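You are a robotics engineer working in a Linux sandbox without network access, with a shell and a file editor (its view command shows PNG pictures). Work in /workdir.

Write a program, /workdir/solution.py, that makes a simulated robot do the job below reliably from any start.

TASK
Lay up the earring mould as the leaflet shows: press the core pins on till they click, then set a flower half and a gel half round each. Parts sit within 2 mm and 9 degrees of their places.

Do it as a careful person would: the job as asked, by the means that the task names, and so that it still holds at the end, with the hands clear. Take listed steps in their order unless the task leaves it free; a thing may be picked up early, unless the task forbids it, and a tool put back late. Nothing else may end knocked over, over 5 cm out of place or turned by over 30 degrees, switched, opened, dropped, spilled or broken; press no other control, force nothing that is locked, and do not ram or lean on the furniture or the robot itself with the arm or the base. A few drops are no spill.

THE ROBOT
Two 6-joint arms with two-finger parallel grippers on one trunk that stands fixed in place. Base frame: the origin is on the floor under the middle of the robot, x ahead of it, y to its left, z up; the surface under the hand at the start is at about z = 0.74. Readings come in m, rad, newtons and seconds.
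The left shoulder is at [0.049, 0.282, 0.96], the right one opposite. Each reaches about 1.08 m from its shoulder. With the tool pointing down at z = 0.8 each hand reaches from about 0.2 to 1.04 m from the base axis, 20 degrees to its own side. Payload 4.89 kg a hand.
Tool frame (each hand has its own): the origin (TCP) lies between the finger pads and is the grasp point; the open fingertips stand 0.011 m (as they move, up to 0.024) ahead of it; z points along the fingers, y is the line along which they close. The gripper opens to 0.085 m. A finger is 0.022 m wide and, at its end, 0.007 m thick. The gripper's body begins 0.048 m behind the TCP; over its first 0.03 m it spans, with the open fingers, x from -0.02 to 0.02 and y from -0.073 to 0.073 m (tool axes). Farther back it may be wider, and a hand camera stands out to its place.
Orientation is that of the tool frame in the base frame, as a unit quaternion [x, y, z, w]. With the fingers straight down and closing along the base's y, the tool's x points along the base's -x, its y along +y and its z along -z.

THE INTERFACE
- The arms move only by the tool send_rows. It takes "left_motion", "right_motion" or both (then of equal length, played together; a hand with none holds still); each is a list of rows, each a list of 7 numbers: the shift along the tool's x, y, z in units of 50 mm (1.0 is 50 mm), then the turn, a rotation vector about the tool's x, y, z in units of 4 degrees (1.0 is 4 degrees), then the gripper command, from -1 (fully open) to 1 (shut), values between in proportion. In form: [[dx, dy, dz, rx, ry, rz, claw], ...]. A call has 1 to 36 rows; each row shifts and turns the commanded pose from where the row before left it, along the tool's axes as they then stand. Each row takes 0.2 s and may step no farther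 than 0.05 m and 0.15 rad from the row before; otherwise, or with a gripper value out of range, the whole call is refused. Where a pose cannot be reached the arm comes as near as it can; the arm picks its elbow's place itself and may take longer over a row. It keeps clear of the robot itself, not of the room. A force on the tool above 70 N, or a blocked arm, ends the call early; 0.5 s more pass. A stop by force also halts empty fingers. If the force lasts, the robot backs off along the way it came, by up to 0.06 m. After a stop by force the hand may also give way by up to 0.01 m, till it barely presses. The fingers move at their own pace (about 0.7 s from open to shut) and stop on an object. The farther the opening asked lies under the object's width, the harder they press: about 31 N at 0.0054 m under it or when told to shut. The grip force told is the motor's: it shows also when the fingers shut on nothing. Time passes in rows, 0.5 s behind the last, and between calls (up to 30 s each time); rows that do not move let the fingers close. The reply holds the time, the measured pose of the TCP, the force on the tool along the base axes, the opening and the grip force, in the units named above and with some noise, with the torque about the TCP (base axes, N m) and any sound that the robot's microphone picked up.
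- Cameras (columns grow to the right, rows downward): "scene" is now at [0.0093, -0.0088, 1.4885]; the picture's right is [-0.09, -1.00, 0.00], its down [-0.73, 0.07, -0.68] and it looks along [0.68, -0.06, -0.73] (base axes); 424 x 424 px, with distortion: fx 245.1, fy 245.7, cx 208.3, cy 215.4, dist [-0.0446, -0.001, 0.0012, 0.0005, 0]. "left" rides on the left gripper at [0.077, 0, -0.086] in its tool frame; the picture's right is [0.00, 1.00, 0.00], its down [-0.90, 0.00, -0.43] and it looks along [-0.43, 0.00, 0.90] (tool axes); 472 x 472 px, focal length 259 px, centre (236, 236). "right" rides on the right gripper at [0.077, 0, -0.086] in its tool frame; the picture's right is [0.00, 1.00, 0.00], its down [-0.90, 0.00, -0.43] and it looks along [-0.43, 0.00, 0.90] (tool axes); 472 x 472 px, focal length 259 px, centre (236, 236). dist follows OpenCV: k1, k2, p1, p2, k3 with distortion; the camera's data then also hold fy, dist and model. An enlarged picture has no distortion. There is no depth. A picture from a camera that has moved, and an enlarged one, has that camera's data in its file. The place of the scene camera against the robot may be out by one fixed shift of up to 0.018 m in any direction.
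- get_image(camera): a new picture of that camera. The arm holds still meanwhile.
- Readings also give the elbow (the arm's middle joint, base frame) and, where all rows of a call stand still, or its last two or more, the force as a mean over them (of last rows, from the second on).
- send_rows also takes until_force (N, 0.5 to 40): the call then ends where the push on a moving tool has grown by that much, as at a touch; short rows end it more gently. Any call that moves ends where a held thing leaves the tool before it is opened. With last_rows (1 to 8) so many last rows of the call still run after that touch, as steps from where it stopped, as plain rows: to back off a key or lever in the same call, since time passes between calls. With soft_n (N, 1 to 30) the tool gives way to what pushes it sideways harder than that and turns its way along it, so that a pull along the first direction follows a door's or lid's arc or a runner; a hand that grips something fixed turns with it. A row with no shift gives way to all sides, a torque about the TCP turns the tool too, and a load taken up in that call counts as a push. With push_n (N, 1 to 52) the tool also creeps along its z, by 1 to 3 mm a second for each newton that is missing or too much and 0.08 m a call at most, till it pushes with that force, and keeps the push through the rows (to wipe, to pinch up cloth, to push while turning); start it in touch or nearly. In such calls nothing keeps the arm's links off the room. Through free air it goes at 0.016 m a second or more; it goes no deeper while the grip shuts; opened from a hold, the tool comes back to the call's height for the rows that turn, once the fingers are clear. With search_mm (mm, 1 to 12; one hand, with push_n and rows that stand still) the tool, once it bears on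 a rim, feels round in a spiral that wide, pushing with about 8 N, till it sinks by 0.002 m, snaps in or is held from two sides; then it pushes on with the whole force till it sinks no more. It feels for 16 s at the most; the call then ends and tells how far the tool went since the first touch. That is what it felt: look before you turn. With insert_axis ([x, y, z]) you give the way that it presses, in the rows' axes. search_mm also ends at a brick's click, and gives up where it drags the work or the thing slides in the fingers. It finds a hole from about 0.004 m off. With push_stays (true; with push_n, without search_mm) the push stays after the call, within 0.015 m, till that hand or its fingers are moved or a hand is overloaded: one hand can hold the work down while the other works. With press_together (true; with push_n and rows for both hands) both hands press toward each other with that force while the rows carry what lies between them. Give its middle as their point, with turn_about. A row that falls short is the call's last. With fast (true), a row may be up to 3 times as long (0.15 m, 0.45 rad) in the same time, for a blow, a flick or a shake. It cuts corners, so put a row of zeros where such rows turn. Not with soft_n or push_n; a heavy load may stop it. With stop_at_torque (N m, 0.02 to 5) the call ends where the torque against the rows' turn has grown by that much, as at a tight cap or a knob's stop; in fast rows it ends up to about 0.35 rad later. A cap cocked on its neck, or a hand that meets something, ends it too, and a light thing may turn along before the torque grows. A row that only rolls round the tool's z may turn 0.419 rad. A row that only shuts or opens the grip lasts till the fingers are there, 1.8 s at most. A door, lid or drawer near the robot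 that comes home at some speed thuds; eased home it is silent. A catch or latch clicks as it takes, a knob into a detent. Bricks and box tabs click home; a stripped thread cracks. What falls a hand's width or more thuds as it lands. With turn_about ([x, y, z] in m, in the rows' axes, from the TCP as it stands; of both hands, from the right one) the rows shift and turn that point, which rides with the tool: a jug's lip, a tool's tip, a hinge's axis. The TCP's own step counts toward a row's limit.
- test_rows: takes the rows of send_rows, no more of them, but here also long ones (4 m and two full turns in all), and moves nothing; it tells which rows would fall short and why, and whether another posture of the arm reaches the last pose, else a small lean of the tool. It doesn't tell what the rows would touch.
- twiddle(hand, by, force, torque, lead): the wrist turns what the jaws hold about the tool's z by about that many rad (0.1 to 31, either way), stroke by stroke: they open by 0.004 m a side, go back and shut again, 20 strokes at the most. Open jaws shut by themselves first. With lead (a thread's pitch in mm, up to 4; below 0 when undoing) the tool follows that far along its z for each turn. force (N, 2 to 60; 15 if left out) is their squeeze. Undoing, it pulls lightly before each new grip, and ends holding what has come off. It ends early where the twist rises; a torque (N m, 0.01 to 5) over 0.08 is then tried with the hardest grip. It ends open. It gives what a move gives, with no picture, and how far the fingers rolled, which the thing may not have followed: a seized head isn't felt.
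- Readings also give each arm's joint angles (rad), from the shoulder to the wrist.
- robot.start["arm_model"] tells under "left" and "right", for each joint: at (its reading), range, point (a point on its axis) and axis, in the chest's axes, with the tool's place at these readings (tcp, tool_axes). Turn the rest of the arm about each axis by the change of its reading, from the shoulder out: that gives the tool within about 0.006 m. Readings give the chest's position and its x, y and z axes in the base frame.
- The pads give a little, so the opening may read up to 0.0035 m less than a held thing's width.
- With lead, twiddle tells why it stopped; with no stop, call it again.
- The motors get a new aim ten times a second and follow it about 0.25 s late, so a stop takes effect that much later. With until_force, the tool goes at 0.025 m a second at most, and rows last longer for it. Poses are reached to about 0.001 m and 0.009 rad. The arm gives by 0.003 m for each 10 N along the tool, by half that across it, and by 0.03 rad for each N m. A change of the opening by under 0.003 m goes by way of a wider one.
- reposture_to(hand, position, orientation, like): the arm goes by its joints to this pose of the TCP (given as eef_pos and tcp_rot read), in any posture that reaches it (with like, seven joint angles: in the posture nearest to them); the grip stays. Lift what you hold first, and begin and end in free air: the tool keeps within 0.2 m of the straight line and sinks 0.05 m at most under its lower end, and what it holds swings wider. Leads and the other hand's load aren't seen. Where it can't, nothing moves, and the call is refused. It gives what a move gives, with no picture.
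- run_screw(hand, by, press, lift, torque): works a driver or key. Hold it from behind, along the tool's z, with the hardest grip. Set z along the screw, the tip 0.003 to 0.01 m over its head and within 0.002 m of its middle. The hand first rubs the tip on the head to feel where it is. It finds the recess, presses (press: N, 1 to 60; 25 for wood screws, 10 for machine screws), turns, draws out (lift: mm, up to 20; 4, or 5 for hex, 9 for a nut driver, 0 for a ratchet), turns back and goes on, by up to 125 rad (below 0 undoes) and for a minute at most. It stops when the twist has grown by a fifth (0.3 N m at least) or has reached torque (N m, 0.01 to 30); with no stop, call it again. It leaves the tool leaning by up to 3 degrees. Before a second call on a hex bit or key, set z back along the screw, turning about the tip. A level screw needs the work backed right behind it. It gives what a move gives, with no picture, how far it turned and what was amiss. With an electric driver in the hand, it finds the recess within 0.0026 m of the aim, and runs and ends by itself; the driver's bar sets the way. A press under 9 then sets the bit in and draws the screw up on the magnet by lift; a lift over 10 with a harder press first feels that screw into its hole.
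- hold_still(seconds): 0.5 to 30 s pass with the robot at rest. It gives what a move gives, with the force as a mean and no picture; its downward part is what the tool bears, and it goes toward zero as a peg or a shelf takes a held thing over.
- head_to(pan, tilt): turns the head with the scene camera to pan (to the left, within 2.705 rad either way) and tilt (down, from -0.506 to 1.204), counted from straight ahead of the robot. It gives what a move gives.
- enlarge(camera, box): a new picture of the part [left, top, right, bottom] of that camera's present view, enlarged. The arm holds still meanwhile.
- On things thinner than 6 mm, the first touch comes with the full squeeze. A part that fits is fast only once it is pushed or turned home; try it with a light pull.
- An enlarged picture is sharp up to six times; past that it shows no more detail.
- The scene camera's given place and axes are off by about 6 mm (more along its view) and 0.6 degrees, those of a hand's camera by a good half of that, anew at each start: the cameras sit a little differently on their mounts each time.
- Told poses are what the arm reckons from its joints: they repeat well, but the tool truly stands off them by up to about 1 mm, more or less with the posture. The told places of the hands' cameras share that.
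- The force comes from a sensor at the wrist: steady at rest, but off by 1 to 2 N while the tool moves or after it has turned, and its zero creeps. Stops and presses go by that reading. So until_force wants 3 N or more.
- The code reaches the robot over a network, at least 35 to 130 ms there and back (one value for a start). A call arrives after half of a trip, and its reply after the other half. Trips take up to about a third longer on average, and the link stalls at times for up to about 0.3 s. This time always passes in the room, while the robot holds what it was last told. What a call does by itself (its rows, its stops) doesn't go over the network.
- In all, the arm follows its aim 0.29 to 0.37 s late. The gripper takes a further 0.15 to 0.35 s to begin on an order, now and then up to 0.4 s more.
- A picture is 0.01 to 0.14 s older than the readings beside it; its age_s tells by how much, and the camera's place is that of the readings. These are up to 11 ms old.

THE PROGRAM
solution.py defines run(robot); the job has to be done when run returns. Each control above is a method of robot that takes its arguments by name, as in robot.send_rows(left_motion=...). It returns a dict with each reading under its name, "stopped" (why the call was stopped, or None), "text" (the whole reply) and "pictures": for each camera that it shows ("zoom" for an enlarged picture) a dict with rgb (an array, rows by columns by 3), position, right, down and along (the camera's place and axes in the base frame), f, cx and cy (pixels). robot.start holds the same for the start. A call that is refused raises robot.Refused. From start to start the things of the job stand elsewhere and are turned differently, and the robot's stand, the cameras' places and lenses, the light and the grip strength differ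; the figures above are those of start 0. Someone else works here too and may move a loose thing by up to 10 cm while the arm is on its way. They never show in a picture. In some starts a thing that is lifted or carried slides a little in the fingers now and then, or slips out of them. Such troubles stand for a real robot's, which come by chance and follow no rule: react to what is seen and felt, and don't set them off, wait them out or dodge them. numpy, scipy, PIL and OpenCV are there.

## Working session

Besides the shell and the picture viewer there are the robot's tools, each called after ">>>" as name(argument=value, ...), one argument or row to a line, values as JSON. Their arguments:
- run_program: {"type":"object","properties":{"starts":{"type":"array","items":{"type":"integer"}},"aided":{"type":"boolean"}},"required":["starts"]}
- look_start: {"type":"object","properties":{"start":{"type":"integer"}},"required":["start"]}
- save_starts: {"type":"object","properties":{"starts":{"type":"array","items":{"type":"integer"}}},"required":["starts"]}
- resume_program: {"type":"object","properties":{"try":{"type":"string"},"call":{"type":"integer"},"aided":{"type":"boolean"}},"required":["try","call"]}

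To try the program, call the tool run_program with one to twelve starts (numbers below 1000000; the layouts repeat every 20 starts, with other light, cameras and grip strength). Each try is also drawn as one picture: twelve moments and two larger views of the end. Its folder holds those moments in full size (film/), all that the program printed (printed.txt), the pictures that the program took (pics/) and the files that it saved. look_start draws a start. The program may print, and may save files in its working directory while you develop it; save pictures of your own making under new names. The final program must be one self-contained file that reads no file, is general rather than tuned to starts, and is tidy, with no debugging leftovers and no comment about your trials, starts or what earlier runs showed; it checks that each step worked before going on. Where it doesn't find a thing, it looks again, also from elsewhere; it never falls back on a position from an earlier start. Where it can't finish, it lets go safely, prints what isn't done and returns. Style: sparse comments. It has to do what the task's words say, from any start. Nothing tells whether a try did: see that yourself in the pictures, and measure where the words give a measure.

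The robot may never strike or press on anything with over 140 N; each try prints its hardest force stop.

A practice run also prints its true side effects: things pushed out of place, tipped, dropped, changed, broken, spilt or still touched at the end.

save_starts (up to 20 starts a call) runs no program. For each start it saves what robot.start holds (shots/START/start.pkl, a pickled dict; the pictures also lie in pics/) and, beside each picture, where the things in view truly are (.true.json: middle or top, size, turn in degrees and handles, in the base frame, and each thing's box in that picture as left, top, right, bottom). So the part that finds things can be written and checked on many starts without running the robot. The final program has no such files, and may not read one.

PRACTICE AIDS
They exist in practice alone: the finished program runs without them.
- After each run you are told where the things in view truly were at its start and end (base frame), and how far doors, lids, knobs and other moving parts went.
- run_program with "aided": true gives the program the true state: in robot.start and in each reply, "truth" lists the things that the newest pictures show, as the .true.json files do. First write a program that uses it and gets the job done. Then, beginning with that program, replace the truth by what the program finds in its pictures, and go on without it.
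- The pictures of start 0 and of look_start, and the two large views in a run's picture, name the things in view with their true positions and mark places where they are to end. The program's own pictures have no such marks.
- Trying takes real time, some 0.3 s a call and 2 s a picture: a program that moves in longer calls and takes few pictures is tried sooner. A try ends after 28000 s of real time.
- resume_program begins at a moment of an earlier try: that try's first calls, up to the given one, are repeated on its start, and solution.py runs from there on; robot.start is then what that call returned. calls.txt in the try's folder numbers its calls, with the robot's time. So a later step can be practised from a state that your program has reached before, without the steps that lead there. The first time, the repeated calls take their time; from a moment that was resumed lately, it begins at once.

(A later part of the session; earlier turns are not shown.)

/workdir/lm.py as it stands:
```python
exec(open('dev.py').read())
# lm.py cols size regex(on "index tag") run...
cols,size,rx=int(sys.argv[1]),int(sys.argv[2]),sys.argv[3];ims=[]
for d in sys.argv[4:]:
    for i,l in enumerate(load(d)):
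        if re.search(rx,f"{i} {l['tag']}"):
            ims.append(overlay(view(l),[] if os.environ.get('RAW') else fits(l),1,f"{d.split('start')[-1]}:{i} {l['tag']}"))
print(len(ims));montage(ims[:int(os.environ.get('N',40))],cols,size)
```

```bash
cd /workdir; grep "  cal" runs/022_start26/out.txt; sed -n '/#390 /,/#411 /p' runs/022_start26/out.txt | cut -c1-330; sed -n '/#428 /,/#445 /p' runs/022_start26/out.txt | cut -c1-160; python lm.py 3 400 '^(0|1|79|80|81|82) ' runs/022_start26
```

```text
  cal [-1.1, 2.7, 0.9, 7.4, 0.7, 4.2] 0 [610.2, -125.2, 771.3] rise -8.8
  cal [3.6, -1.7, -0.5, 1.3, 3.2, -2.3] 0 [610.0, -125.3, 755.8] rise 6.8
  #390 t615.5 r take<fill [556.0, 19.9, 796.2] [45.2, 0.3, -0.2] F [0.6, 0.0, -0.6] w 15.2 36.7 {'until_force': 8} 
> set_aside
  #392 t616.5 r travel<carry [555.9, 20.1, 811.5] [45.2, 0.3, -0.1] F [0.1, -0.3, -0.2] w 15.2 36.5  
  #393 t618.6 r travel<carry [409.6, -64.6, 811.2] [45.2, 0.2, -0.2] F [-0.3, -0.1, 0.6] w 15.2 36.9  
  #394 t620.7 r put_down<set_aside [409.4, -65.3, 776.5] [45.2, 0.3, -0.1] F [0.4, -0.2, -0.8] w 15.2 37.2 {'until_force': 6} 
  #395 t622.9 r lower<put_down [409.5, -65.2, 764.3] [45.2, 0.3, -0.1] F [0.3, -0.4, 1.7] w 15.2 37.4 {'until_force': 3} ["stopped in row 8 (right hand): the force on the tool changed by as much as was asked; the commanded pose now lies on the row's line, as far along as the tool got"]
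  #396 t624.2 r grip<let_go [409.5, -65.2, 764.3] [45.2, 0.3, -0.1] F [0.2, 0.0, 0.5] w 22.1 0.1  
  #397 t625.3 r let_go<put_down [409.3, -65.2, 824.5] [45.2, 0.2, -0.2] F [-0.2, -0.1, 0.7] w 22.1 0.0  
< set_aside None
< fill None
> fill flower 1 flower@[399.5, -75.2, 742.5] h-89.5 t0.0 m0.00
> locate flower@[399.5, -75.2, 742.5] h-89.5 t0.0 m0.00
  #398 t627.2 r travel<hover [399.9, -75.5, 823.8] [90.8, 0.0, 0.0] F [-1.0, -0.7, -0.4] w 49.7 0.0  
  #399 t628.1 r travel<hover [399.9, -75.2, 821.8] [90.6, 0.2, 0.0] F [-1.5, -0.3, 0.1] w 49.7 0.0  
  #401 pic 71 inspect<locate
< find_parts [flower@[395.7, -72.0, 742.0] h-86.9 t0.0 m0.85]
> measure flower@[395.7, -72.0, 742.0] h-86.9 t0.0 m0.85 <<run_path>.View object at 0x7f01d6f03c50>
< measure flower@[395.7, -72.1, 742.3] h-86.9 t0.0 m0.85
< locate flower@[395.7, -72.1, 742.3] h-86.9 t0.0 m0.85
  grip [395.3, -65.2, 740.4] 93 [35.4, 45.4] -2.5
  #402 t634.7 r travel<hover [395.2, -64.7, 821.9] [92.9, 0.0, 0.0] F [-1.3, -0.9, 0.0] w 45.5 0.1  
  #403 t638.0 r take<fill [395.4, -64.5, 766.8] [92.9, 0.0, -0.2] F [-0.1, 0.3, 0.8] w 46.0 0.3 {'until_force': 5} ["stopped in row 12 (right hand): the force on the tool changed by as much as was asked; the commanded pose now lies on the row's line, as far along as the tool got"]
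MISHAP the fingers met something on the way down
  #404 t639.1 r let_go<clear_hand [395.1, -64.7, 821.6] [92.9, 0.0, -0.2] F [0.1, 0.7, -0.4] w 46.0 0.0  
> fill flower 1 flower@[395.7, -72.1, 742.3] h-86.9 t0.0 m0.85
> locate flower@[395.7, -72.1, 742.3] h-86.9 t0.0 m0.85
  #405 t640.6 r travel<hover [395.1, -72.2, 821.3] [93.4, 0.0, 0.0] F [0.0, 1.0, 0.0] w 49.9 0.0  
  #407 pic 72 inspect<locate
< find_parts [flower@[395.5, -72.1, 741.6] h-86.9 t0.0 m0.86]
> measure flower@[395.5, -72.1, 741.6] h-86.9 t0.0 m0.86 <<run_path>.View object at 0x7f01d6f03c50>
< measure flower@[395.5, -72.4, 742.3] h-86.9 t0.0 m0.86
< locate flower@[395.5, -72.4, 742.3] h-86.9 t0.0 m0.86
  grip [394.6, -56.5, 740.4] 93 [35.4, 45.4] -1.0
  #408 t645.5 r travel<hover [394.5, -56.7, 821.8] [93.2, 0.0, 0.0] F [-0.5, 0.9, -0.3] w 45.5 0.1  
  #409 t648.8 r take<fill [394.4, -56.0, 766.6] [93.2, 0.0, -0.2] F [0.3, -0.4, 1.2] w 46.0 0.4 {'until_force': 5} ["stopped in row 12 (right hand): the force on the tool changed by as much as was asked; the commanded pose now lies on the row's line, as far along as the tool got"]
MISHAP the fingers met something on the way down
  #410 t649.9 r let_go<clear_hand [394.0, -56.6, 822.0] [93.2, 0.0, -0.2] F [0.5, -0.2, -0.2] w 46.0 0.0  
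> fill flower 1 flower@[395.5, -72.4, 742.3] h-86.9 t0.0 m0.86
> locate flower@[395.5, -72.4, 742.3] h-86.9 t0.0 m0.86
  #411 t651.5 r travel<hover [395.3, -72.7, 820.7] [93.2, 0.0, 0.0] F [0.1, -0.2, 0.1] w 49.9 0.1  
  #428 t684.7 r let_go<clear_hand [401.5, -54.6, 823.1] [78.2, -0.1, -0.1] F [0.3, -0.1, 0.5] w 37.5 0.0  
> fill flower 1 flower@[395.6, -72.2, 742.3] h-86.8 t0.0 m0.83
> locate flower@[395.6, -72.2, 742.3] h-86.8 t0.0 m0.83
  #429 t686.2 r travel<hover [395.5, -72.0, 821.5] [48.2, -0.2, 0.1] F [1.3, 0.2, 0.6] w 49.7 0.2  
  #431 pic 76 inspect<locate
< find_parts [flower@[396.1, -72.2, 741.5] h-86.9 t0.0 m0.81]
> measure flower@[396.1, -72.2, 741.5] h-86.9 t0.0 m0.81 <<run_path>.View object at 0x7f01d6f03c50>
< measure flower@[395.9, -72.5, 742.3] h-86.9 t0.0 m0.81
< locate flower@[395.9, -72.5, 742.3] h-86.9 t0.0 m0.81
  grip [405.4, -62.2, 740.4] 48 [14.8, 34.3] 2.2
  #432 t693.0 r travel<hover [405.3, -62.2, 823.4] [48.3, -0.2, 0.1] F [0.9, -0.4, 0.0] w 34.7 0.1  
  #433 t696.1 r take<fill [404.7, -62.0, 763.9] [48.3, -0.2, 0.1] F [0.4, 0.1, 1.0] w 34.7 0.0 {'until_force': 5} 
  #434 t697.6 r grip<take [404.8, -61.9, 764.0] [48.3, -0.2, 0.1] F [0.3, 0.5, 1.1] w 15.2 36.7  
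  #435 t698.9 r take<fill [405.0, -61.7, 775.9] [48.3, -0.2, 0.1] F [0.3, 0.3, -0.5] w 15.2 36.9 {'until_force': 8} 
> set_aside
  #437 t700.0 r travel<carry [405.6, -61.8, 812.4] [48.3, 0.3, 0.2] F [0.1, -0.3, -0.5] w 15.2 37.2  
  #438 t700.9 r travel<carry [409.1, -64.5, 812.3] [48.3, 0.4, 0.2] F [0.2, 0.3, -0.3] w 15.2 36.7  
  #439 t703.0 r put_down<set_aside [408.6, -64.9, 775.8] [48.3, 0.4, 0.2] F [-0.2, -0.5, 0.5] w 15.2 37.0 {'until_force': 6} 
  #440 t705.2 r lower<put_down [408.8, -64.6, 764.1] [48.3, 0.4, 0.2] F [0.5, 0.4, 0.5] w 15.2 36.8 {'until_force': 3} ["stopped in row 8 (right hand): the forc
  #441 t706.9 r grip<let_go [408.8, -64.7, 764.1] [48.3, 0.4, 0.2] F [0.5, 0.0, -0.4] w 22.1 0.0  
  #442 t707.9 r let_go<put_down [408.6, -65.0, 824.6] [48.3, 0.3, 0.1] F [0.4, 0.5, -1.0] w 22.1 0.1  
< set_aside None
< fill None
> fill flower 1 flower@[399.2, -74.9, 742.5] h-86.9 t0.0 m0.00
> locate flower@[399.2, -74.9, 742.5] h-86.9 t0.0 m0.00
  #443 t709.5 r travel<hover [399.3, -75.1, 823.9] [48.3, 0.1, -0.2] F [0.4, 0.3, -0.7] w 49.9 0.0  
  #444 t710.4 r travel<hover [399.3, -75.2, 820.8] [48.3, 0.1, -0.2] F [0.7, 0.1, -0.5] w 49.9 0.1  
  #446 pic 77 inspect<locate
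< find_parts [flower@[395.7, -72.4, 741.5] h-83.6 t0.0 m0.84]
> measure flower@[395.7, -72.4, 741.5] h-83.6 t0.0 m0.84 <<run_path>.View object at 0x7f01d6f03c50>
< measure flower@[395.5, -72.6, 742.3] h-83.6 t0.0 m0.84
< locate flower@[395.5, -72.6, 742.3] h-83.6 t0.0 m0.84
  grip [394.7, -65.7, 740.4] 111 [35.1, 45.1] 0.0
  #447 t717.7 r travel<hover [394.6, -65.4, 821.5] [111.3, 0.2, -0.1] F [-1.6, -0.2, -0.4] w 44.9 0.0  
  #448 t720.9 r take<fill [395.0, -65.3, 766.8] [111.2, 0.2, -0.1] F [0.7, -0.2, 0.7] w 45.3 0.1 {'until_force': 5} ["stopped in row 12 (right hand): the force 
MISHAP the fingers met something on the way down
  #449 t722.0 r let_go<clear_hand [394.8, -66.0, 822.2] [111.2, 0.1, -0.2] F [0.7, 0.1, -0.4] w 44.9 0.2  
> fill flower 1 flower@[395.5, -72.6, 742.3] h-83.6 t0.0 m0.84
> locate flower@[395.5, -72.6, 742.3] h-83.6 t0.0 m0.84
  #450 t723.5 r travel<hover [395.5, -72.3, 820.9] [111.2, 0.2, -0.1] F [0.2, 0.2, -0.1] w 49.9 0.0  
  #452 pic 78 inspect<locate
< find_parts [flower@[395.1, -72.2, 741.6] h-83.8 t0.0 m0.86]
> measure flower@[395.1, -72.2, 741.6] h-83.8 t0.0 m0.86 <<run_path>.View object at 0x7f01d6f03c50>
< measure flower@[395.2, -72.5, 742.3] h-83.8 t0.0 m0.86
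< locate flower@[395.2, -72.5, 742.3] h-83.8 t0.0 m0.86
  grip [386.6, -55.7, 740.4] 111 [12.5, 37.7] 2.2
  #453 t727.3 r travel<hover [386.2, -55.7, 823.1] [111.2, -0.1, 0.2] F [0.3, 0.2, 0.1] w 38.0 0.1  
  #454 t730.4 r take<fill [386.4, -55.6, 764.6] [111.2, -0.1, 0.2] F [0.2, -0.2, 0.3] w 38.0 0.0 {'until_force': 5} 
  #455 t731.9 r grip<take [386.4, -55.6, 764.6] [111.2, -0.1, 0.2] F [0.1, -0.4, 0.6] w 12.4 36.8  
  #456 t733.1 r take<fill [386.3, -55.7, 776.2] [111.2, -0.1, 0.2] F [-0.1, 0.1, -0.6] w 12.4 36.3 {'until_force': 8} 
> set_aside
  #458 t734.3 r travel<carry [386.2, -55.6, 811.4] [111.2, -0.2, 0.1] F [0.2, -0.1, -0.1] w 12.4 36.6  
  #459 t735.1 r travel<carry [390.2, -57.8, 812.3] [111.2, 0.2, -0.4] F [-0.4, 0.1, -0.8] w 12.4 36.9  
  #460 t737.3 r put_down<set_aside [390.1, -57.9, 776.6] [111.2, 0.2, -0.4] F [0.5, -0.1, 0.4] w 12.4 36.6 {'until_force': 6} 
  #461 t739.5 r lower<put_down [390.7, -58.0, 764.7] [111.2, 0.1, -0.3] F [-0.3, 0.2, 0.2] w 12.4 36.8 {'until_force': 3} ["stopped in row 8 (right hand): the f
  #462 t741.0 r grip<let_go [390.7, -57.9, 764.7] [111.2, 0.5, -0.1] F [-0.4, 0.3, -0.2] w 19.1 0.0  
  #463 t742.0 r let_go<put_down [390.7, -58.3, 823.9] [111.2, 0.3, -0.0] F [0.1, -0.4, -1.0] w 19.1 0.1  
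< set_aside None
< fill None
> fill flower 1 flower@[399.5, -75.0, 742.4] h-83.8 t0.0 m0.00
> locate flower@[399.5, -75.0, 742.4] h-83.8 t0.0 m0.00
  #464 t744.4 r travel<hover [399.6, -74.5, 820.9] [50.9, 0.1, 0.0] F [1.5, -0.1, -0.1] w 50.4 0.1  
  #466 pic 79 inspect<locate
< find_parts [flower@[407.0, -73.8, 741.3] h-88.2 t0.0 m0.80]
> measure flower@[407.0, -73.8, 741.3] h-88.2 t0.0 m0.80 <<run_path>.View object at 0x7f01d6f03c50>
< measure flower@[406.7, -74.2, 742.3] h-88.2 t0.0 m0.80
< locate flower@[406.7, -74.2, 742.3] h-88.2 t0.0 m0.80
  grip [406.5, -67.2, 740.4] 92 [35.4, 45.4] -2.5
  #467 t751.1 r travel<hover [406.6, -67.1, 822.3] [91.8, 0.1, 0.2] F [0.6, 0.1, -0.6] w 45.3 0.1  
  #468 t754.4 r take<fill [406.8, -66.7, 766.7] [91.6, 0.1, 0.1] F [-0.3, -0.2, 0.6] w 45.3 0.1 {'until_force': 5} ["stopped in row 12 (right hand): the force o
MISHAP the fingers met something on the way down
  #469 t755.5 r let_go<clear_hand [406.5, -67.0, 822.0] [91.6, 0.1, 0.1] F [0.3, 0.0, -0.1] w 45.3 0.0  
> fill flower 1 flower@[406.7, -74.2, 742.3] h-88.2 t0.0 m0.80
> locate flower@[406.7, -74.2, 742.3] h-88.2 t0.0 m0.80
  #470 t757.1 r travel<hover [406.6, -73.6, 821.0] [91.6, 0.1, 0.1] F [-0.7, 0.2, 0.6] w 50.4 0.0  
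  #472 pic 80 inspect<locate
< find_parts [flower@[406.5, -74.2, 741.8] h-88.4 t0.0 m0.86]
> measure flower@[406.5, -74.2, 741.8] h-88.4 t0.0 m0.86 <<run_path>.View object at 0x7f01d6f03c50>
< measure flower@[406.5, -74.4, 742.3] h-88.4 t0.0 m0.86
< locate flower@[406.5, -74.4, 742.3] h-88.4 t0.0 m0.86
  grip [406.6, -76.4, 740.4] 92 [35.4, 45.4] -1.0
  #473 t762.2 r travel<hover [406.1, -76.3, 822.4] [91.6, 0.1, 0.1] F [-0.2, 0.0, -0.1] w 45.3 0.2  
  #474 t765.2 r take<fill [406.6, -76.3, 763.7] [91.6, 0.1, 0.1] F [0.1, 0.0, 0.4] w 45.3 0.0 {'until_force': 5} 
  #475 t767.1 r grip<take [406.6, -76.3, 763.7] [91.6, 0.1, 0.1] F [0.3, 0.0, 0.7] w 34.7 14.3  
  #476 t768.4 r take<fill [406.3, -76.3, 775.0] [91.6, 0.1, 0.1] F [0.0, 0.1, -0.6] w 34.7 14.2 {'until_force': 8} 
> set_half flower 1
  #477 t769.4 r travel<carry [406.2, -76.4, 811.6] [91.6, 0.1, 0.2] F [0.2, -0.1, -0.8] w 34.7 14.8  
  #478 t774.5 r travel<carry [558.0, -140.9, 811.7] [-89.6, 0.1, 0.4] F [6.3, 0.3, 1.1] w 34.7 14.2  
  #480 pic 81 view_cell<aim_at
  dots [[0.2, -0.4]]
  #481 pic 82 aim_at<set_half
< fit_held flower@[558.1, -143.2, 790.3] h90.5 t0.3 m0.75
  held flower [-0.4, 0.0, 0.0] [-0.    0.   -0.16] 0.75
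  #482 t776.7 r approach<set_half [557.4, -137.4, 811.6] [-90.2, 0.1, 0.2] F [0.0, 0.0, -0.3] w 34.7 14.4 {'until_force': 6} 
  #483 t778.2 r approach<set_half [557.3, -137.6, 794.1] [-90.2, 0.1, 0.2] F [0.4, 0.0, 0.1] w 34.7 14.6 {'until_force': 6} 
  #484 t779.1 r approach<set_half [558.1, -140.9, 792.3] [-90.2, 0.1, 0.2] F [0.1, 0.5, -0.4] w 34.7 13.8 {'until_force': 6} 
  #485 t780.8 r lower<set_half [558.0, -140.7, 785.6] [-90.2, 0.1, 0.2] F [-0.8, 0.7, 1.2] w 34.7 14.4 {'until_force': 3.5} ["stopped in row 6 (right hand): the
  off [0.5, 0.5, 2.4]
< set_half None
  #486 t782.5 r grip<let_go [558.0, -140.7, 785.6] [-90.2, 0.1, 0.2] F [-0.2, 0.3, 0.6] w 42.1 0.0  
  #487 t783.4 r let_go<fill [557.7, -140.8, 822.4] [-90.2, 0.1, 0.2] F [-0.2, -0.1, -0.1] w 42.1 0.0  
> verify flower 1 None
  #488 t784.8 r travel<hover [557.0, -144.3, 824.7] [-89.7, 0.2, -0.1] F [0.0, 0.3, 0.3] w 17.3 0.1  
  #489 t786.6 r feel<is_down [557.5, -144.5, 800.9] [-89.7, 0.2, -0.2] F [-0.5, 0.2, 0.7] w 17.3 0.1 {'until_force': 6} 
  #490 t789.0 r lower<feel [557.8, -144.7, 788.8] [-89.7, 0.2, -0.1] F [-0.2, -0.4, 0.5] w 17.3 0.0 {'until_force': 4} ["stopped in row 9 (right hand): the forc
  #491 t789.8 r let_go<feel [557.8, -144.8, 824.4] [-89.7, 0.2, -0.1] F [0.5, -0.2, -0.6] w 17.3 0.1  
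  pat 0.3
  #493 pic 83 view_cell<verify
  dots [[0.1, 0.1], [0.1, 0.1]]
  seat flower 1 [0.3, -0.6] 2.2 0.87 True
< verify True
< fill None
> fill flower 3 flower@[614.3, 10.1, 762.4] h-90.0 t0.0 m0.76
> locate flower@[614.3, 10.1, 762.4] h-90.0 t0.0 m0.76
  #494 t796.3 r travel<hover [615.2, 9.7, 823.5] [90.0, 0.3, 0.3] F [-6.1, -1.5, -1.8] w 49.9 0.0  
  #495 t797.1 r travel<hover [614.1, 9.7, 821.5] [89.8, 0.3, 0.3] F [-6.2, -0.8, -1.5] w 49.9 0.1  
  #497 pic 84 inspect<locate
< find_parts [flower@[613.1, 10.0, 762.5] h-89.7 t0.0 m0.88]
> measure flower@[613.1, 10.0, 762.5] h-89.7 t0.0 m0.88 <<run_path>.View object at 0x7f01d6f03c50>
< measure flower@[613.1, 10.2, 762.3] h-89.7 t0.0 m0.88
< locate flower@[613.1, 10.2, 762.3] h-89.7 t0.0 m0.88
  grip [613.0, 17.2, 760.4] 90 [35.4, 45.4] -2.5
  #498 t800.5 r travel<hover [613.5, 17.7, 822.4] [90.3, -0.1, -0.2] F [-6.6, -1.2, -1.7] w 45.3 0.0  
  #499 t802.8 r take<fill [613.3, 16.8, 783.2] [90.3, -0.1, -0.2] F [0.6, 0.1, -0.3] w 45.3 0.0 {'until_force': 5} 
  #500 t804.1 r grip<take [613.4, 16.8, 783.2] [90.3, -0.2, 0.2] F [1.1, 0.4, 0.2] w 34.7 14.6  
  #501 t805.4 r take<fill [613.4, 16.8, 794.8] [90.3, -0.1, 0.2] F [-0.6, -0.6, -0.6] w 34.7 14.4 {'until_force': 8} 
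> set_half flower 3
  #502 t806.2 r travel<carry [613.5, 17.2, 811.0] [90.3, -0.1, 0.2] F [-0.8, -0.5, -0.2] w 34.7 14.6  
  #503 t811.3 r travel<carry [609.0, -149.8, 811.2] [-89.8, -0.2, 0.1] F [5.7, 1.0, 1.0] w 34.7 14.7  
  #505 pic 85 view_cell<aim_at
  dots [[-0.2, -0.1], [-0.3, -0.1]]
  #506 pic 86 aim_at<set_half
< fit_held flower@[609.1, -143.2, 790.3] h90.0 t0.1 m0.78
  held flower [-0.1, 0.1, 0.0] [ 0.   0.  -0.2] 0.78
  #507 t813.6 r approach<set_half [609.8, -146.6, 811.2] [-90.2, -0.2, 0.1] F [-0.1, 0.1, 0.1] w 34.7 14.8 {'until_force': 6} 
  #508 t815.0 r approach<set_half [608.8, -146.5, 793.8] [-90.2, -0.2, 0.1] F [0.6, 0.4, -0.1] w 34.7 14.6 {'until_force': 6} 
  #509 t815.9 r approach<set_half [609.4, -150.0, 791.6] [-90.2, -0.2, 0.1] F [-0.4, -0.2, 0.5] w 34.7 13.9 {'until_force': 6} 
  #510 t817.5 r lower<set_half [609.7, -149.9, 785.6] [-90.2, -0.2, 0.1] F [0.5, 0.3, 0.3] w 34.7 14.6 {'until_force': 3.5} ["stopped in row 5 (right hand): the
  off [0.5, 0.1, 2.9]
< set_half None
  #511 t818.8 r grip<let_go [609.7, -149.9, 785.7] [-90.2, -0.2, 0.1] F [0.6, 0.7, -0.2] w 42.1 0.0  
  #512 t819.6 r let_go<fill [609.1, -150.2, 822.3] [-90.2, -0.2, 0.3] F [-0.3, -0.3, -0.8] w 42.1 0.1  
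> verify flower 3 None
  #513 t821.1 r travel<hover [609.0, -144.3, 824.6] [-90.2, -0.2, 0.3] F [0.4, 0.0, -0.7] w 17.3 0.1  
  #514 t822.7 r feel<is_down [608.7, -144.5, 800.6] [-90.2, -0.2, 0.3] F [-0.3, -0.5, 0.0] w 17.3 0.0 {'until_force': 6} 
  #515 t825.2 r lower<feel [609.0, -144.4, 788.8] [-90.2, -0.2, 0.2] F [0.4, -0.1, 0.5] w 17.3 0.0 {'until_force': 4} ["stopped in row 9 (right hand): the force
  #516 t826.1 r let_go<feel [609.3, -144.4, 824.9] [-90.2, -0.1, 0.2] F [0.1, 0.0, 0.1] w 17.3 0.0  
< truncated lines 190-599 >
...'until_force': 5} 
  #739 t1185.6 r grip<take [613.0, -277.5, 782.6] [-90.2, 0.1, 0.1] F [-0.3, -0.2, 0.8] w 34.7 18.1  
  #740 t1186.9 r take<fill [612.8, -277.6, 795.6] [-90.2, 0.1, 0.2] F [-0.1, -0.4, -0.2] w 34.7 17.8 {'until_force': 8} 
> set_half gel 0
  #741 t1187.7 r travel<carry [612.5, -277.8, 810.1] [-90.2, 0.1, 0.1] F [-0.2, 0.2, -0.2] w 34.7 17.9  
MISHAP (dropped by test) None
MISHAP the beige part slipped out of the fingers
  #744 t1192.1 r let_go<clear_hand [557.6, -93.5, 824.2] [-90.2, 0.2, -0.3] F [0.4, 0.1, -0.4] w 29.7 0.0  
> fill gel 0 beige@[557.3, -89.5, 759.5] h90.0 t0.4 m0.00
> locate beige@[557.3, -89.5, 759.5] h90.0 t0.4 m0.00
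  #745 t1194.8 r travel<hover [556.9, -89.2, 821.5] [-30.1, 0.0, -0.0] F [-2.9, -1.0, -1.0] w 50.4 0.1  
  #747 pic 133 inspect<locate
< find_parts []
  #748 pic 134 inspect<locate
< find_parts []
  #749 pic 135 inspect<locate
< find_parts []
  #750 t1217.1 r travel<hover [557.0, -89.5, 821.3] [59.9, 0.1, -0.1] F [-4.7, -0.7, -2.1] w 50.4 0.1  
  #752 pic 136 inspect<locate
< find_parts []
  #753 pic 137 inspect<locate
< find_parts []
  #754 pic 138 inspect<locate
< find_parts []
MISHAP the beige part is not where it was
> fill gel 0 beige@[494.6, -515.7, 762.6] h147.4 t0.0 m0.57
> locate beige@[494.6, -515.7, 762.6] h147.4 t0.0 m0.57
  #755 t1240.0 r travel<hover [494.3, -516.0, 822.1] [-32.5, -0.3, -0.2] F [-1.8, -0.2, -1.2] w 50.4 0.0  
  #757 pic 139 inspect<locate
< find_parts []
  #758 pic 140 inspect<locate
< find_parts [beige@[501.9, -532.5, 748.4] h98.3 t0.0 m0.57]
  #759 t1254.9 r travel<hover [502.5, -531.8, 821.7] [-32.4, -0.1, -0.2] F [-1.3, -0.7, -0.3] w 50.4 0.0  
  #761 pic 141 inspect<locate
< find_parts []
  #762 pic 142 inspect<locate
< find_parts [beige@[505.2, -533.5, 734.7] h108.4 t0.0 m0.56]
  #763 t1267.8 r travel<hover [505.7, -533.6, 821.5] [-32.4, -0.1, -0.2] F [-2.4, -0.5, -0.8] w 50.4 0.0  
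  #765 pic 143 inspect<locate
< find_parts []
  #766 pic 144 inspect<locate
< find_parts []
  #767 pic 145 inspect<locate
< find_parts [beige@[504.4, -533.2, 734.4] h108.7 t0.0 m0.62]
  #768 t1292.1 r travel<hover [505.8, -533.7, 821.6] [57.6, 0.0, 0.2] F [-5.3, -0.4, -1.2] w 50.4 0.0  
  #770 pic 146 inspect<locate
< find_parts []
  #771 pic 147 inspect<locate
< find_parts []
  #772 pic 148 inspect<locate
< find_parts []
MISHAP the beige part is not where it was
> search {'beige'}
  #773 t1318.5 r travel<hover [506.1, -533.0, 853.6] [57.4, 0.1, 0.1] F [-5.2, -1.0, -2.3] w 85.1 0.0  
  #774 t1321.4 r travel<hover [630.6, -125.0, 853.4] [-0.1, -0.0, -0.3] F [-2.9, -0.6, -1.5] w 85.1 0.0  
  #776 pic 149 audit<search
  dots [[-0.1, 0.6], [-0.2, 0.5], [-0.0, 0.5], [-0.1, 0.5], [-0.1, 0.5], [-0.2, 0.5]]
  seat pin 0 [0.1, 0.2] 0 0.9 True
  seat pin 1 [0.1, -0.1] 0 0.75 True
  seat pin 2 [0.3, 0.2] 0 0.88 True
  seat pin 3 [0.2, -0.2] 0 0.83 True
  seat pin 4 [0.4, 0.1] 0 0.85 True
  seat pin 5 [0.3, -0.2] 0 0.82 True
  seat flower 0 [0.1, 0.6] 0.3 0.78 True
  seat flower 1 [0.4, 0.3] 1.2 0.82 True
  seat flower 2 [0.4, 0.1] 0.2 0.8 True
  seat flower 3 [0.5, 0.2] 1.0 0.8 True
  seat flower 4 [0.6, 0.0] 1.0 0.73 True
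  seat flower 5 [0.3, -0.2] 0.4 0.71 True
  seat gel 0 [-0.1, -0.0] 0.9 0.68 False
  seat gel 1 [-0.2, 0.1] 1.3 0.8 True
  seat gel 2 [0.2, 0.2] 0.6 0.82 False
  seat gel 3 [-0.1, -0.0] 0.8 0.83 False
  seat gel 4 [0.4, -0.3] 1.4 0.75 True
  seat gel 5 [0.2, -0.3] 0.1 0.74 True
  audit [('gel', 2), ('gel', 3)]
> verify gel 2
  #777 t1325.7 r travel<hover [610.0, -87.7, 853.5] [-89.9, 0.1, 0.1] F [0.2, 0.4, -0.4] w 16.3 0.0  
  #778 t1326.6 r travel<hover [609.9, -87.4, 824.6] [-89.8, 0.1, 0.1] F [-0.1, 0.3, -0.1] w 16.3 0.0  
  #779 t1328.2 r feel<is_down [609.8, -87.6, 800.9] [-89.8, 0.1, 0.1] F [0.2, -0.3, -0.3] w 16.3 0.0 {'until_force': 6} 
  #780 t1330.5 r lower<feel [610.1, -87.6, 788.6] [-89.8, -0.0, 0.2] F [0.8, 0.5, 1.1] w 16.3 0.1 {'until_force': 4} ["stopped in row 9 (right hand): the force 
  #781 t1331.4 r let_go<feel [610.2, -87.7, 824.5] [-89.8, 0.1, 0.2] F [0.0, 0.6, -0.5] w 16.3 0.1  
  pat 0.0
  #783 pic 150 view_cell<verify
  dots [[0.1, -0.5], [0.2, -0.6], [0.2, -0.6]]
  seat gel 2 [-0.0, 0.1] 0.3 0.96 True
< verify True
> verify gel 3
  #784 t1337.7 r travel<hover [610.7, -162.9, 824.4] [89.8, -0.2, 0.4] F [-5.5, -0.8, -1.5] w 16.3 0.1  
  #785 t1339.3 r feel<is_down [609.9, -162.4, 800.9] [90.2, -0.2, -0.1] F [-0.3, -0.1, -0.1] w 16.3 0.0 {'until_force': 6} 
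  #786 t1341.5 r lower<feel [610.0, -162.6, 788.6] [90.1, -0.2, -0.1] F [0.0, 0.4, 0.1] w 16.3 0.5 {'until_force': 4} ["stopped in row 8 (right hand): the force
  #787 t1342.4 r let_go<feel [609.9, -162.7, 824.8] [90.1, -0.2, -0.1] F [0.7, -0.3, -0.2] w 16.3 0.0  
  pat 0.0
  #789 pic 151 view_cell<verify
  dots [[-0.5, 0.3], [-0.5, 0.3], [-0.5, 0.3]]
  seat gel 3 [0.3, 0.0] 1.0 0.94 True
< verify True
> survey {'beige'}
  #790 t1345.5 r travel<park [610.9, -162.1, 1059.8] [90.1, -0.2, -0.1] F [0.2, 0.6, -0.4] w 16.3 0.1  
  #791 t1348.4 r travel<park [499.1, -482.3, 1060.6] [0.0, 0.3, 0.1] F [3.1, 0.7, 0.5] w 16.3 0.0  
  #793 pic 152 face<find_mould
  #795 pic 153 face<find_mould
  #796 pic 154 find_mould<survey
< fit_mould mould@[607.1, -111.8, 754.4] h0.3 t0.6 m0.86
  #797 pic 155 survey<search
< find_parts []
< find_parts []
< find_parts []
< find_parts []
< find_parts [beige@[595.6, -205.8, 754.0] h-106.2 t90.0 m0.81]
  #798 pic 156 survey<search
< find_parts []
< find_parts []
< find_parts []
< find_parts []
< find_parts []
  #799 pic 157 survey<search
< find_parts []
< find_parts []
< find_parts []
< find_parts []
< find_parts [beige@[503.1, -499.2, 754.2] h77.0 t0.0 m0.56]
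< survey None
< search None
> fill gel 0 beige@[597.9, -218.9, 762.1] h-106.4 t90.0 m0.81
> locate beige@[597.9, -218.9, 762.1] h-106.4 t90.0 m0.81
  #800 t1384.9 r travel<hover [598.2, -218.4, 1059.9] [-16.3, 0.1, -0.6] F [4.3, 0.2, 0.9] w 50.4 0.0  
  #801 t1386.8 r travel<hover [598.3, -219.4, 821.5] [-16.4, 0.0, 0.1] F [3.7, 0.3, 0.6] w 50.4 0.1  
  #803 pic 158 inspect<locate
< find_parts [beige@[605.6, -220.9, 751.6] h-97.4 t62.4 m0.83]
> measure beige@[605.6, -220.9, 751.6] h-97.4 t62.4 m0.83 <<run_path>.View object at 0x7f01c13945f0>
  #804 t1395.3 r travel<hover [606.2, -221.2, 821.4] [73.6, -0.1, -0.1] F [0.5, 0.4, -0.3] w 50.4 0.1  
  #806 pic 159 measure<locate
< find_parts [beige@[604.2, -220.0, 754.2] h-92.9 t0.0 m0.85]
< confirm beige@[604.1, -220.4, 755.1] h-92.8 t0.0 m0.86
< confirm beige@[604.1, -220.4, 755.1] h-92.8 t0.0 m0.86
< measure beige@[604.1, -220.4, 755.1] h-92.8 t0.0 m0.86
< locate beige@[604.1, -220.4, 755.1] h-92.8 t0.0 m0.86
  grip [604.3, -215.9, 753.3] 87 [34.7, 44.7] -2.5
  #807 t1404.8 r travel<hover [604.5, -216.5, 822.6] [86.8, -0.1, -0.1] F [-0.3, 0.2, -0.4] w 44.4 0.0  
  #808 t1407.4 r take<fill [604.9, -216.5, 776.1] [87.2, -0.2, 0.0] F [0.1, -0.2, 0.8] w 44.4 0.0 {'until_force': 5} 
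  #809 t1408.7 r grip<take [604.8, -216.4, 776.2] [87.2, -0.1, -0.1] F [0.1, -0.6, 1.0] w 34.7 18.1  
  #810 t1410.0 r take<fill [604.5, -216.3, 788.7] [87.2, -0.1, -0.1] F [0.0, 0.4, -0.6] w 34.7 17.5 {'until_force': 8} 
> set_half gel 0
  #811 t1411.0 r travel<carry [604.3, -216.5, 810.8] [87.2, -0.2, 0.0] F [-0.4, 0.2, -0.9] w 34.7 17.7  
MISHAP (dropped by test) None
MISHAP the beige part slipped out of the fingers
  #814 t1418.2 r let_go<clear_hand [557.7, -92.9, 823.7] [-89.8, -0.3, -0.3] F [6.0, 1.0, 0.0] w 29.7 0.1  
> fill gel 0 beige@[558.1, -89.1, 759.5] h90.1 t0.4 m0.00
> locate beige@[558.1, -89.1, 759.5] h90.1 t0.4 m0.00
  #815 t1420.8 r travel<hover [558.4, -89.2, 821.2] [-29.9, -0.0, -0.1] F [4.1, 0.6, 0.2] w 50.4 0.0  
  #817 pic 160 inspect<locate
< find_parts []
  #818 pic 161 inspect<locate
< find_parts [beige@[579.3, -132.1, 761.8] h104.8 t3.5 m0.65]
  #819 t1432.7 r travel<hover [579.0, -132.3, 821.7] [-30.0, 0.0, -0.0] F [4.3, 1.7, 0.1] w 50.4 0.1  
  #821 pic 162 inspect<locate
< find_parts [beige@[577.7, -130.7, 763.6] h107.6 t0.0 m0.90]
> measure beige@[577.7, -130.7, 763.6] h107.6 t0.0 m0.90 <<run_path>.View object at 0x7f01c13945f0>
< measure beige@[578.3, -131.0, 762.3] h107.6 t0.0 m0.90
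< locate beige@[578.3, -131.0, 762.3] h107.6 t0.0 m0.90
  grip [580.1, -123.3, 764.7] -87 [32.1, 36.6] 12.5
  #822 t1436.7 r travel<hover [580.0, -123.3, 822.3] [-87.6, -0.2, -0.3] F [6.3, 0.5, 0.4] w 36.3 0.1  
  #823 t1439.0 r take<fill [580.5, -123.3, 787.5] [-87.6, -0.3, 0.2] F [-0.5, -0.3, 0.3] w 36.3 0.1 {'until_force': 5} 
  #824 t1440.2 r grip<take [580.6, -123.2, 788.0] [-87.6, -0.2, 0.1] F [-0.3, -0.4, -0.1] w 32.9 21.5  
  #825 t1441.5 r take<fill [580.4, -123.4, 799.3] [-87.6, -0.2, 0.1] F [-0.1, 0.5, -0.2] w 32.9 22.0 {'until_force': 8} 
> set_aside
  #827 t1442.4 r travel<carry [579.3, -123.2, 815.9] [-87.6, -0.2, 0.1] F [-0.4, 0.4, -0.5] w 32.9 21.2  
  #828 t1445.1 r travel<carry [400.9, 32.4, 815.9] [-87.6, 0.2, -0.1] F [0.7, 0.2, 0.4] w 32.9 21.4  
  #829 t1447.2 r put_down<set_aside [401.2, 32.4, 779.7] [-87.6, 0.2, -0.1] F [-0.4, 0.3, -0.6] w 32.9 21.0 {'until_force': 6} 
  #830 t1449.8 r lower<put_down [401.0, 32.4, 765.2] [-87.6, 0.2, -0.1] F [-0.3, 0.0, 0.8] w 32.9 21.1 {'until_force': 3} ["stopped in row 9 (right hand): the f
  #831 t1451.3 r grip<let_go [401.0, 32.4, 765.2] [-87.6, 0.2, -0.1] F [0.2, 0.0, 0.0] w 39.6 0.2  
  #832 t1452.4 r let_go<put_down [401.7, 32.3, 823.0] [-87.6, 0.4, 0.1] F [0.2, 0.2, -0.4] w 39.6 0.1  
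< set_aside None
< fill None
> fill gel 0 beige@[399.1, 24.8, 739.4] h107.6 t0.0 m0.00
> locate beige@[399.1, 24.8, 739.4] h107.6 t0.0 m0.00
  #833 t1454.1 r travel<hover [399.4, 25.3, 821.5] [-72.4, 0.0, -0.2] F [-0.6, 0.2, -0.3] w 49.7 0.0  
  #835 pic 163 inspect<locate
< find_parts [beige@[399.7, 25.8, 741.8] h109.5 t0.0 m0.94]
> measure beige@[399.7, 25.8, 741.8] h109.5 t0.0 m0.94 <<run_path>.View object at 0x7f01c13945f0>
< measure beige@[399.6, 26.0, 742.3] h109.5 t0.0 m0.94
< locate beige@[399.6, 26.0, 742.3] h109.5 t0.0 m0.94
  grip [401.1, 21.7, 740.4] -71 [34.7, 44.7] -2.5
  #836 t1456.9 r travel<hover [400.9, 21.7, 821.5] [-70.8, 0.0, -0.2] F [-0.8, 0.2, -0.9] w 44.9 0.0  
  #837 t1460.0 r take<fill [401.5, 22.1, 763.6] [-70.8, 0.0, -0.2] F [-0.3, -0.3, 0.7] w 44.9 0.1 {'until_force': 5} 
  #838 t1461.2 r grip<take [401.5, 22.1, 763.8] [-70.3, -0.1, -0.1] F [-0.3, -0.5, 0.9] w 34.7 17.7  
  #839 t1462.5 r take<fill [401.2, 22.1, 774.6] [-70.3, -0.1, -0.1] F [0.6, 0.1, -0.9] w 34.7 17.5 {'until_force': 8} 
> set_half gel 0
  #840 t1463.6 r travel<carry [401.1, 21.8, 811.2] [-70.3, -0.1, -0.1] F [0.6, 0.0, -0.3] w 34.7 18.3  
  #841 t1465.8 r travel<carry [557.7, -93.8, 811.8] [-89.7, 0.1, 0.1] F [0.8, 0.5, -0.3] w 34.7 17.7  
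  #843 pic 164 view_cell<aim_at
  dots [[0.8, 0.0], [0.8, -0.0]]
  #844 pic 165 aim_at<set_half
< fit_held beige@[557.7, -89.3, 790.3] h89.7 t0.2 m0.88
  held beige [0.1, 0.1, -0.0] [-0.   0.   0.4] 0.88
  #845 t1468.0 r approach<set_half [558.3, -90.8, 811.7] [-89.2, 0.1, 0.1] F [-0.2, -0.4, 0.4] w 34.7 17.9 {'until_force': 6} 
  #846 t1469.5 r approach<set_half [558.4, -90.6, 794.5] [-89.2, 0.1, 0.1] F [-0.3, 0.1, -0.1] w 34.7 17.8 {'until_force': 6} 
  #847 t1470.4 r approach<set_half [558.2, -93.9, 792.3] [-89.2, 0.1, 0.1] F [0.0, 0.6, 0.2] w 34.7 18.1 {'until_force': 6} 
  #848 t1472.1 r lower<set_half [558.3, -93.8, 786.5] [-89.2, 0.1, 0.1] F [0.0, -0.1, -0.3] w 34.7 18.4 {'until_force': 3.5} ["stopped in row 6 (right hand): th
  off [-0.1, -0.4, 3.2]
< set_half None
  #849 t1473.5 r grip<let_go [558.3, -93.8, 786.6] [-89.2, 0.1, 0.1] F [0.0, -0.1, -0.3] w 41.6 0.1  
  #850 t1474.4 r let_go<fill [558.5, -93.8, 822.7] [-89.2, 0.2, 0.2] F [0.2, -0.3, -0.6] w 41.6 0.1  
> verify gel 0 None
  #851 t1475.9 r travel<hover [558.6, -87.0, 824.6] [-89.9, -0.2, 0.1] F [0.4, -0.8, -0.1] w 16.8 0.1  
  #852 t1477.5 r feel<is_down [558.7, -87.3, 800.2] [-89.9, -0.3, -0.0] F [0.1, 0.2, 0.1] w 16.8 0.0 {'until_force': 6} 
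  #853 t1479.7 r lower<feel [558.8, -86.8, 788.7] [-89.9, -0.3, -0.0] F [0.0, -0.1, 0.9] w 16.8 0.2 {'until_force': 4} ["stopped in row 8 (right hand): the forc
  #854 t1481.4 r let_go<feel [558.5, -86.9, 824.4] [-89.9, -0.2, 0.1] F [0.3, 0.1, -0.3] w 16.8 0.1  
  pat 0.2
  #856 pic 166 view_cell<verify
  dots [[0.1, 0.0], [0.2, -0.0]]
  seat gel 0 [-0.1, 0.1] 0.1 0.92 True
< verify True
< fill None
  #857 t1484.1 r travel<hover [558.7, -87.2, 852.6] [-90.1, -0.1, -0.1] F [0.3, 0.1, -0.6] w 85.1 0.1  
  #858 t1487.0 r travel<hover [631.1, -125.0, 853.1] [-0.0, 0.3, -0.1] F [-3.5, 0.0, -0.9] w 85.1 0.0  
  #860 pic 167 audit<advance
  dots [[-0.1, 0.4], [-0.3, 0.3], [-0.1, 0.3], [-0.3, 0.3], [-0.2, 0.2], [-0.4, 0.3]]
  seat pin 0 [0.1, 0.1] 0 0.89 True
  seat pin 1 [0.2, -0.1] 0 0.78 True
  seat pin 2 [0.3, 0.1] 0 0.89 True
  seat pin 3 [0.2, -0.1] 0 0.83 True
  seat pin 4 [0.4, 0.1] 0 0.84 True
  seat pin 5 [0.2, -0.2] 0 0.82 True
  seat flower 0 [0.3, 0.5] 0.8 0.83 True
  seat flower 1 [0.7, 0.1] 1.8 0.85 True
  seat flower 2 [0.1, 0.0] 0.3 0.79 True
  seat flower 3 [0.5, 0.2] 1.1 0.8 True
  seat flower 4 [0.5, 0.0] 1.1 0.74 True
  seat flower 5 [0.3, -0.3] 0.5 0.71 True
  seat gel 0 [0.3, 0.3] 1.4 0.77 True
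  seat gel 1 [-0.2, -0.0] 1.8 0.81 True
  seat gel 2 [0.2, 0.2] 0.7 0.83 False
  seat gel 3 [-0.1, -0.0] 1.2 0.81 False
  seat gel 4 [0.4, -0.3] 1.5 0.76 True
  seat gel 5 [0.2, -0.2] 0.5 0.76 True
  audit [('gel', 2), ('gel', 3)]
> verify gel 2
  #861 t1491.2 r travel<hover [610.6, -87.2, 853.0] [-90.1, -0.0, -0.3] F [0.6, -0.1, -0.2] w 16.8 0.0  
  #862 t1492.1 r travel<hover [610.6, -87.0, 824.5] [-90.0, 0.2, -0.3] F [-0.1, 0.5, 0.4] w 16.8 0.1  
  #863 t1493.7 r feel<is_down [610.0, -86.9, 800.0] [-90.0, -0.1, 0.2] F [-0.4, 0.0, 0.0] w 16.8 0.1 {'until_force': 6} 
  #864 t1496.0 r lower<feel [610.3, -87.0, 788.7] [-90.0, -0.1, 0.2] F [0.6, 0.0, 0.9] w 17.3 0.0 {'until_force': 4} ["stopped in row 8 (right hand): the force 
  #865 t1496.8 r let_go<feel [610.3, -87.3, 824.0] [-90.0, 0.0, 0.3] F [-0.1, -0.1, -0.3] w 17.3 0.1  
  pat 0.2
  #867 pic 168 view_cell<verify
  dots [[0.2, -0.6], [0.2, -0.7], [0.1, -0.8]]
  seat gel 2 [-0.0, 0.1] 0.4 0.97 True
< verify True
> verify gel 3
  #868 t1503.2 r travel<hover [610.2, -162.2, 824.1] [89.8, -0.2, -0.1] F [-6.1, -1.1, -1.4] w 16.8 0.0  
  #869 t1504.8 r feel<is_down [610.9, -162.4, 800.7] [89.8, -0.2, -0.2] F [-0.5, 0.0, 0.3] w 16.8 0.1 {'until_force': 6} 
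  #870 t1507.3 r lower<feel [610.5, -162.6, 788.8] [89.8, -0.2, -0.2] F [-0.5, 0.2, 0.3] w 17.3 0.1 {'until_force': 4} ["stopped in row 9 (right hand): the forc
  #871 t1508.2 r let_go<feel [610.4, -162.8, 823.5] [89.8, -0.2, -0.2] F [0.2, -0.5, -1.0] w 16.8 0.0  
  pat 0.3
  #873 pic 169 view_cell<verify
  dots [[-0.4, 0.9], [-0.3, 0.9], [-0.2, 0.8]]
  seat gel 3 [0.2, 0.0] 0.7 0.95 True
< verify True
  #874 t1511.2 r travel<park [610.9, -162.3, 1060.2] [89.8, -0.2, -0.2] F [-0.2, 0.6, -0.5] w 17.3 0.0  
  #875 t1514.2 r travel<park [500.0, -483.3, 1061.1] [0.0, 0.3, 0.0] F [3.4, 0.1, 0.2] w 17.3 0.1  
cpu 365.225601033
6
```

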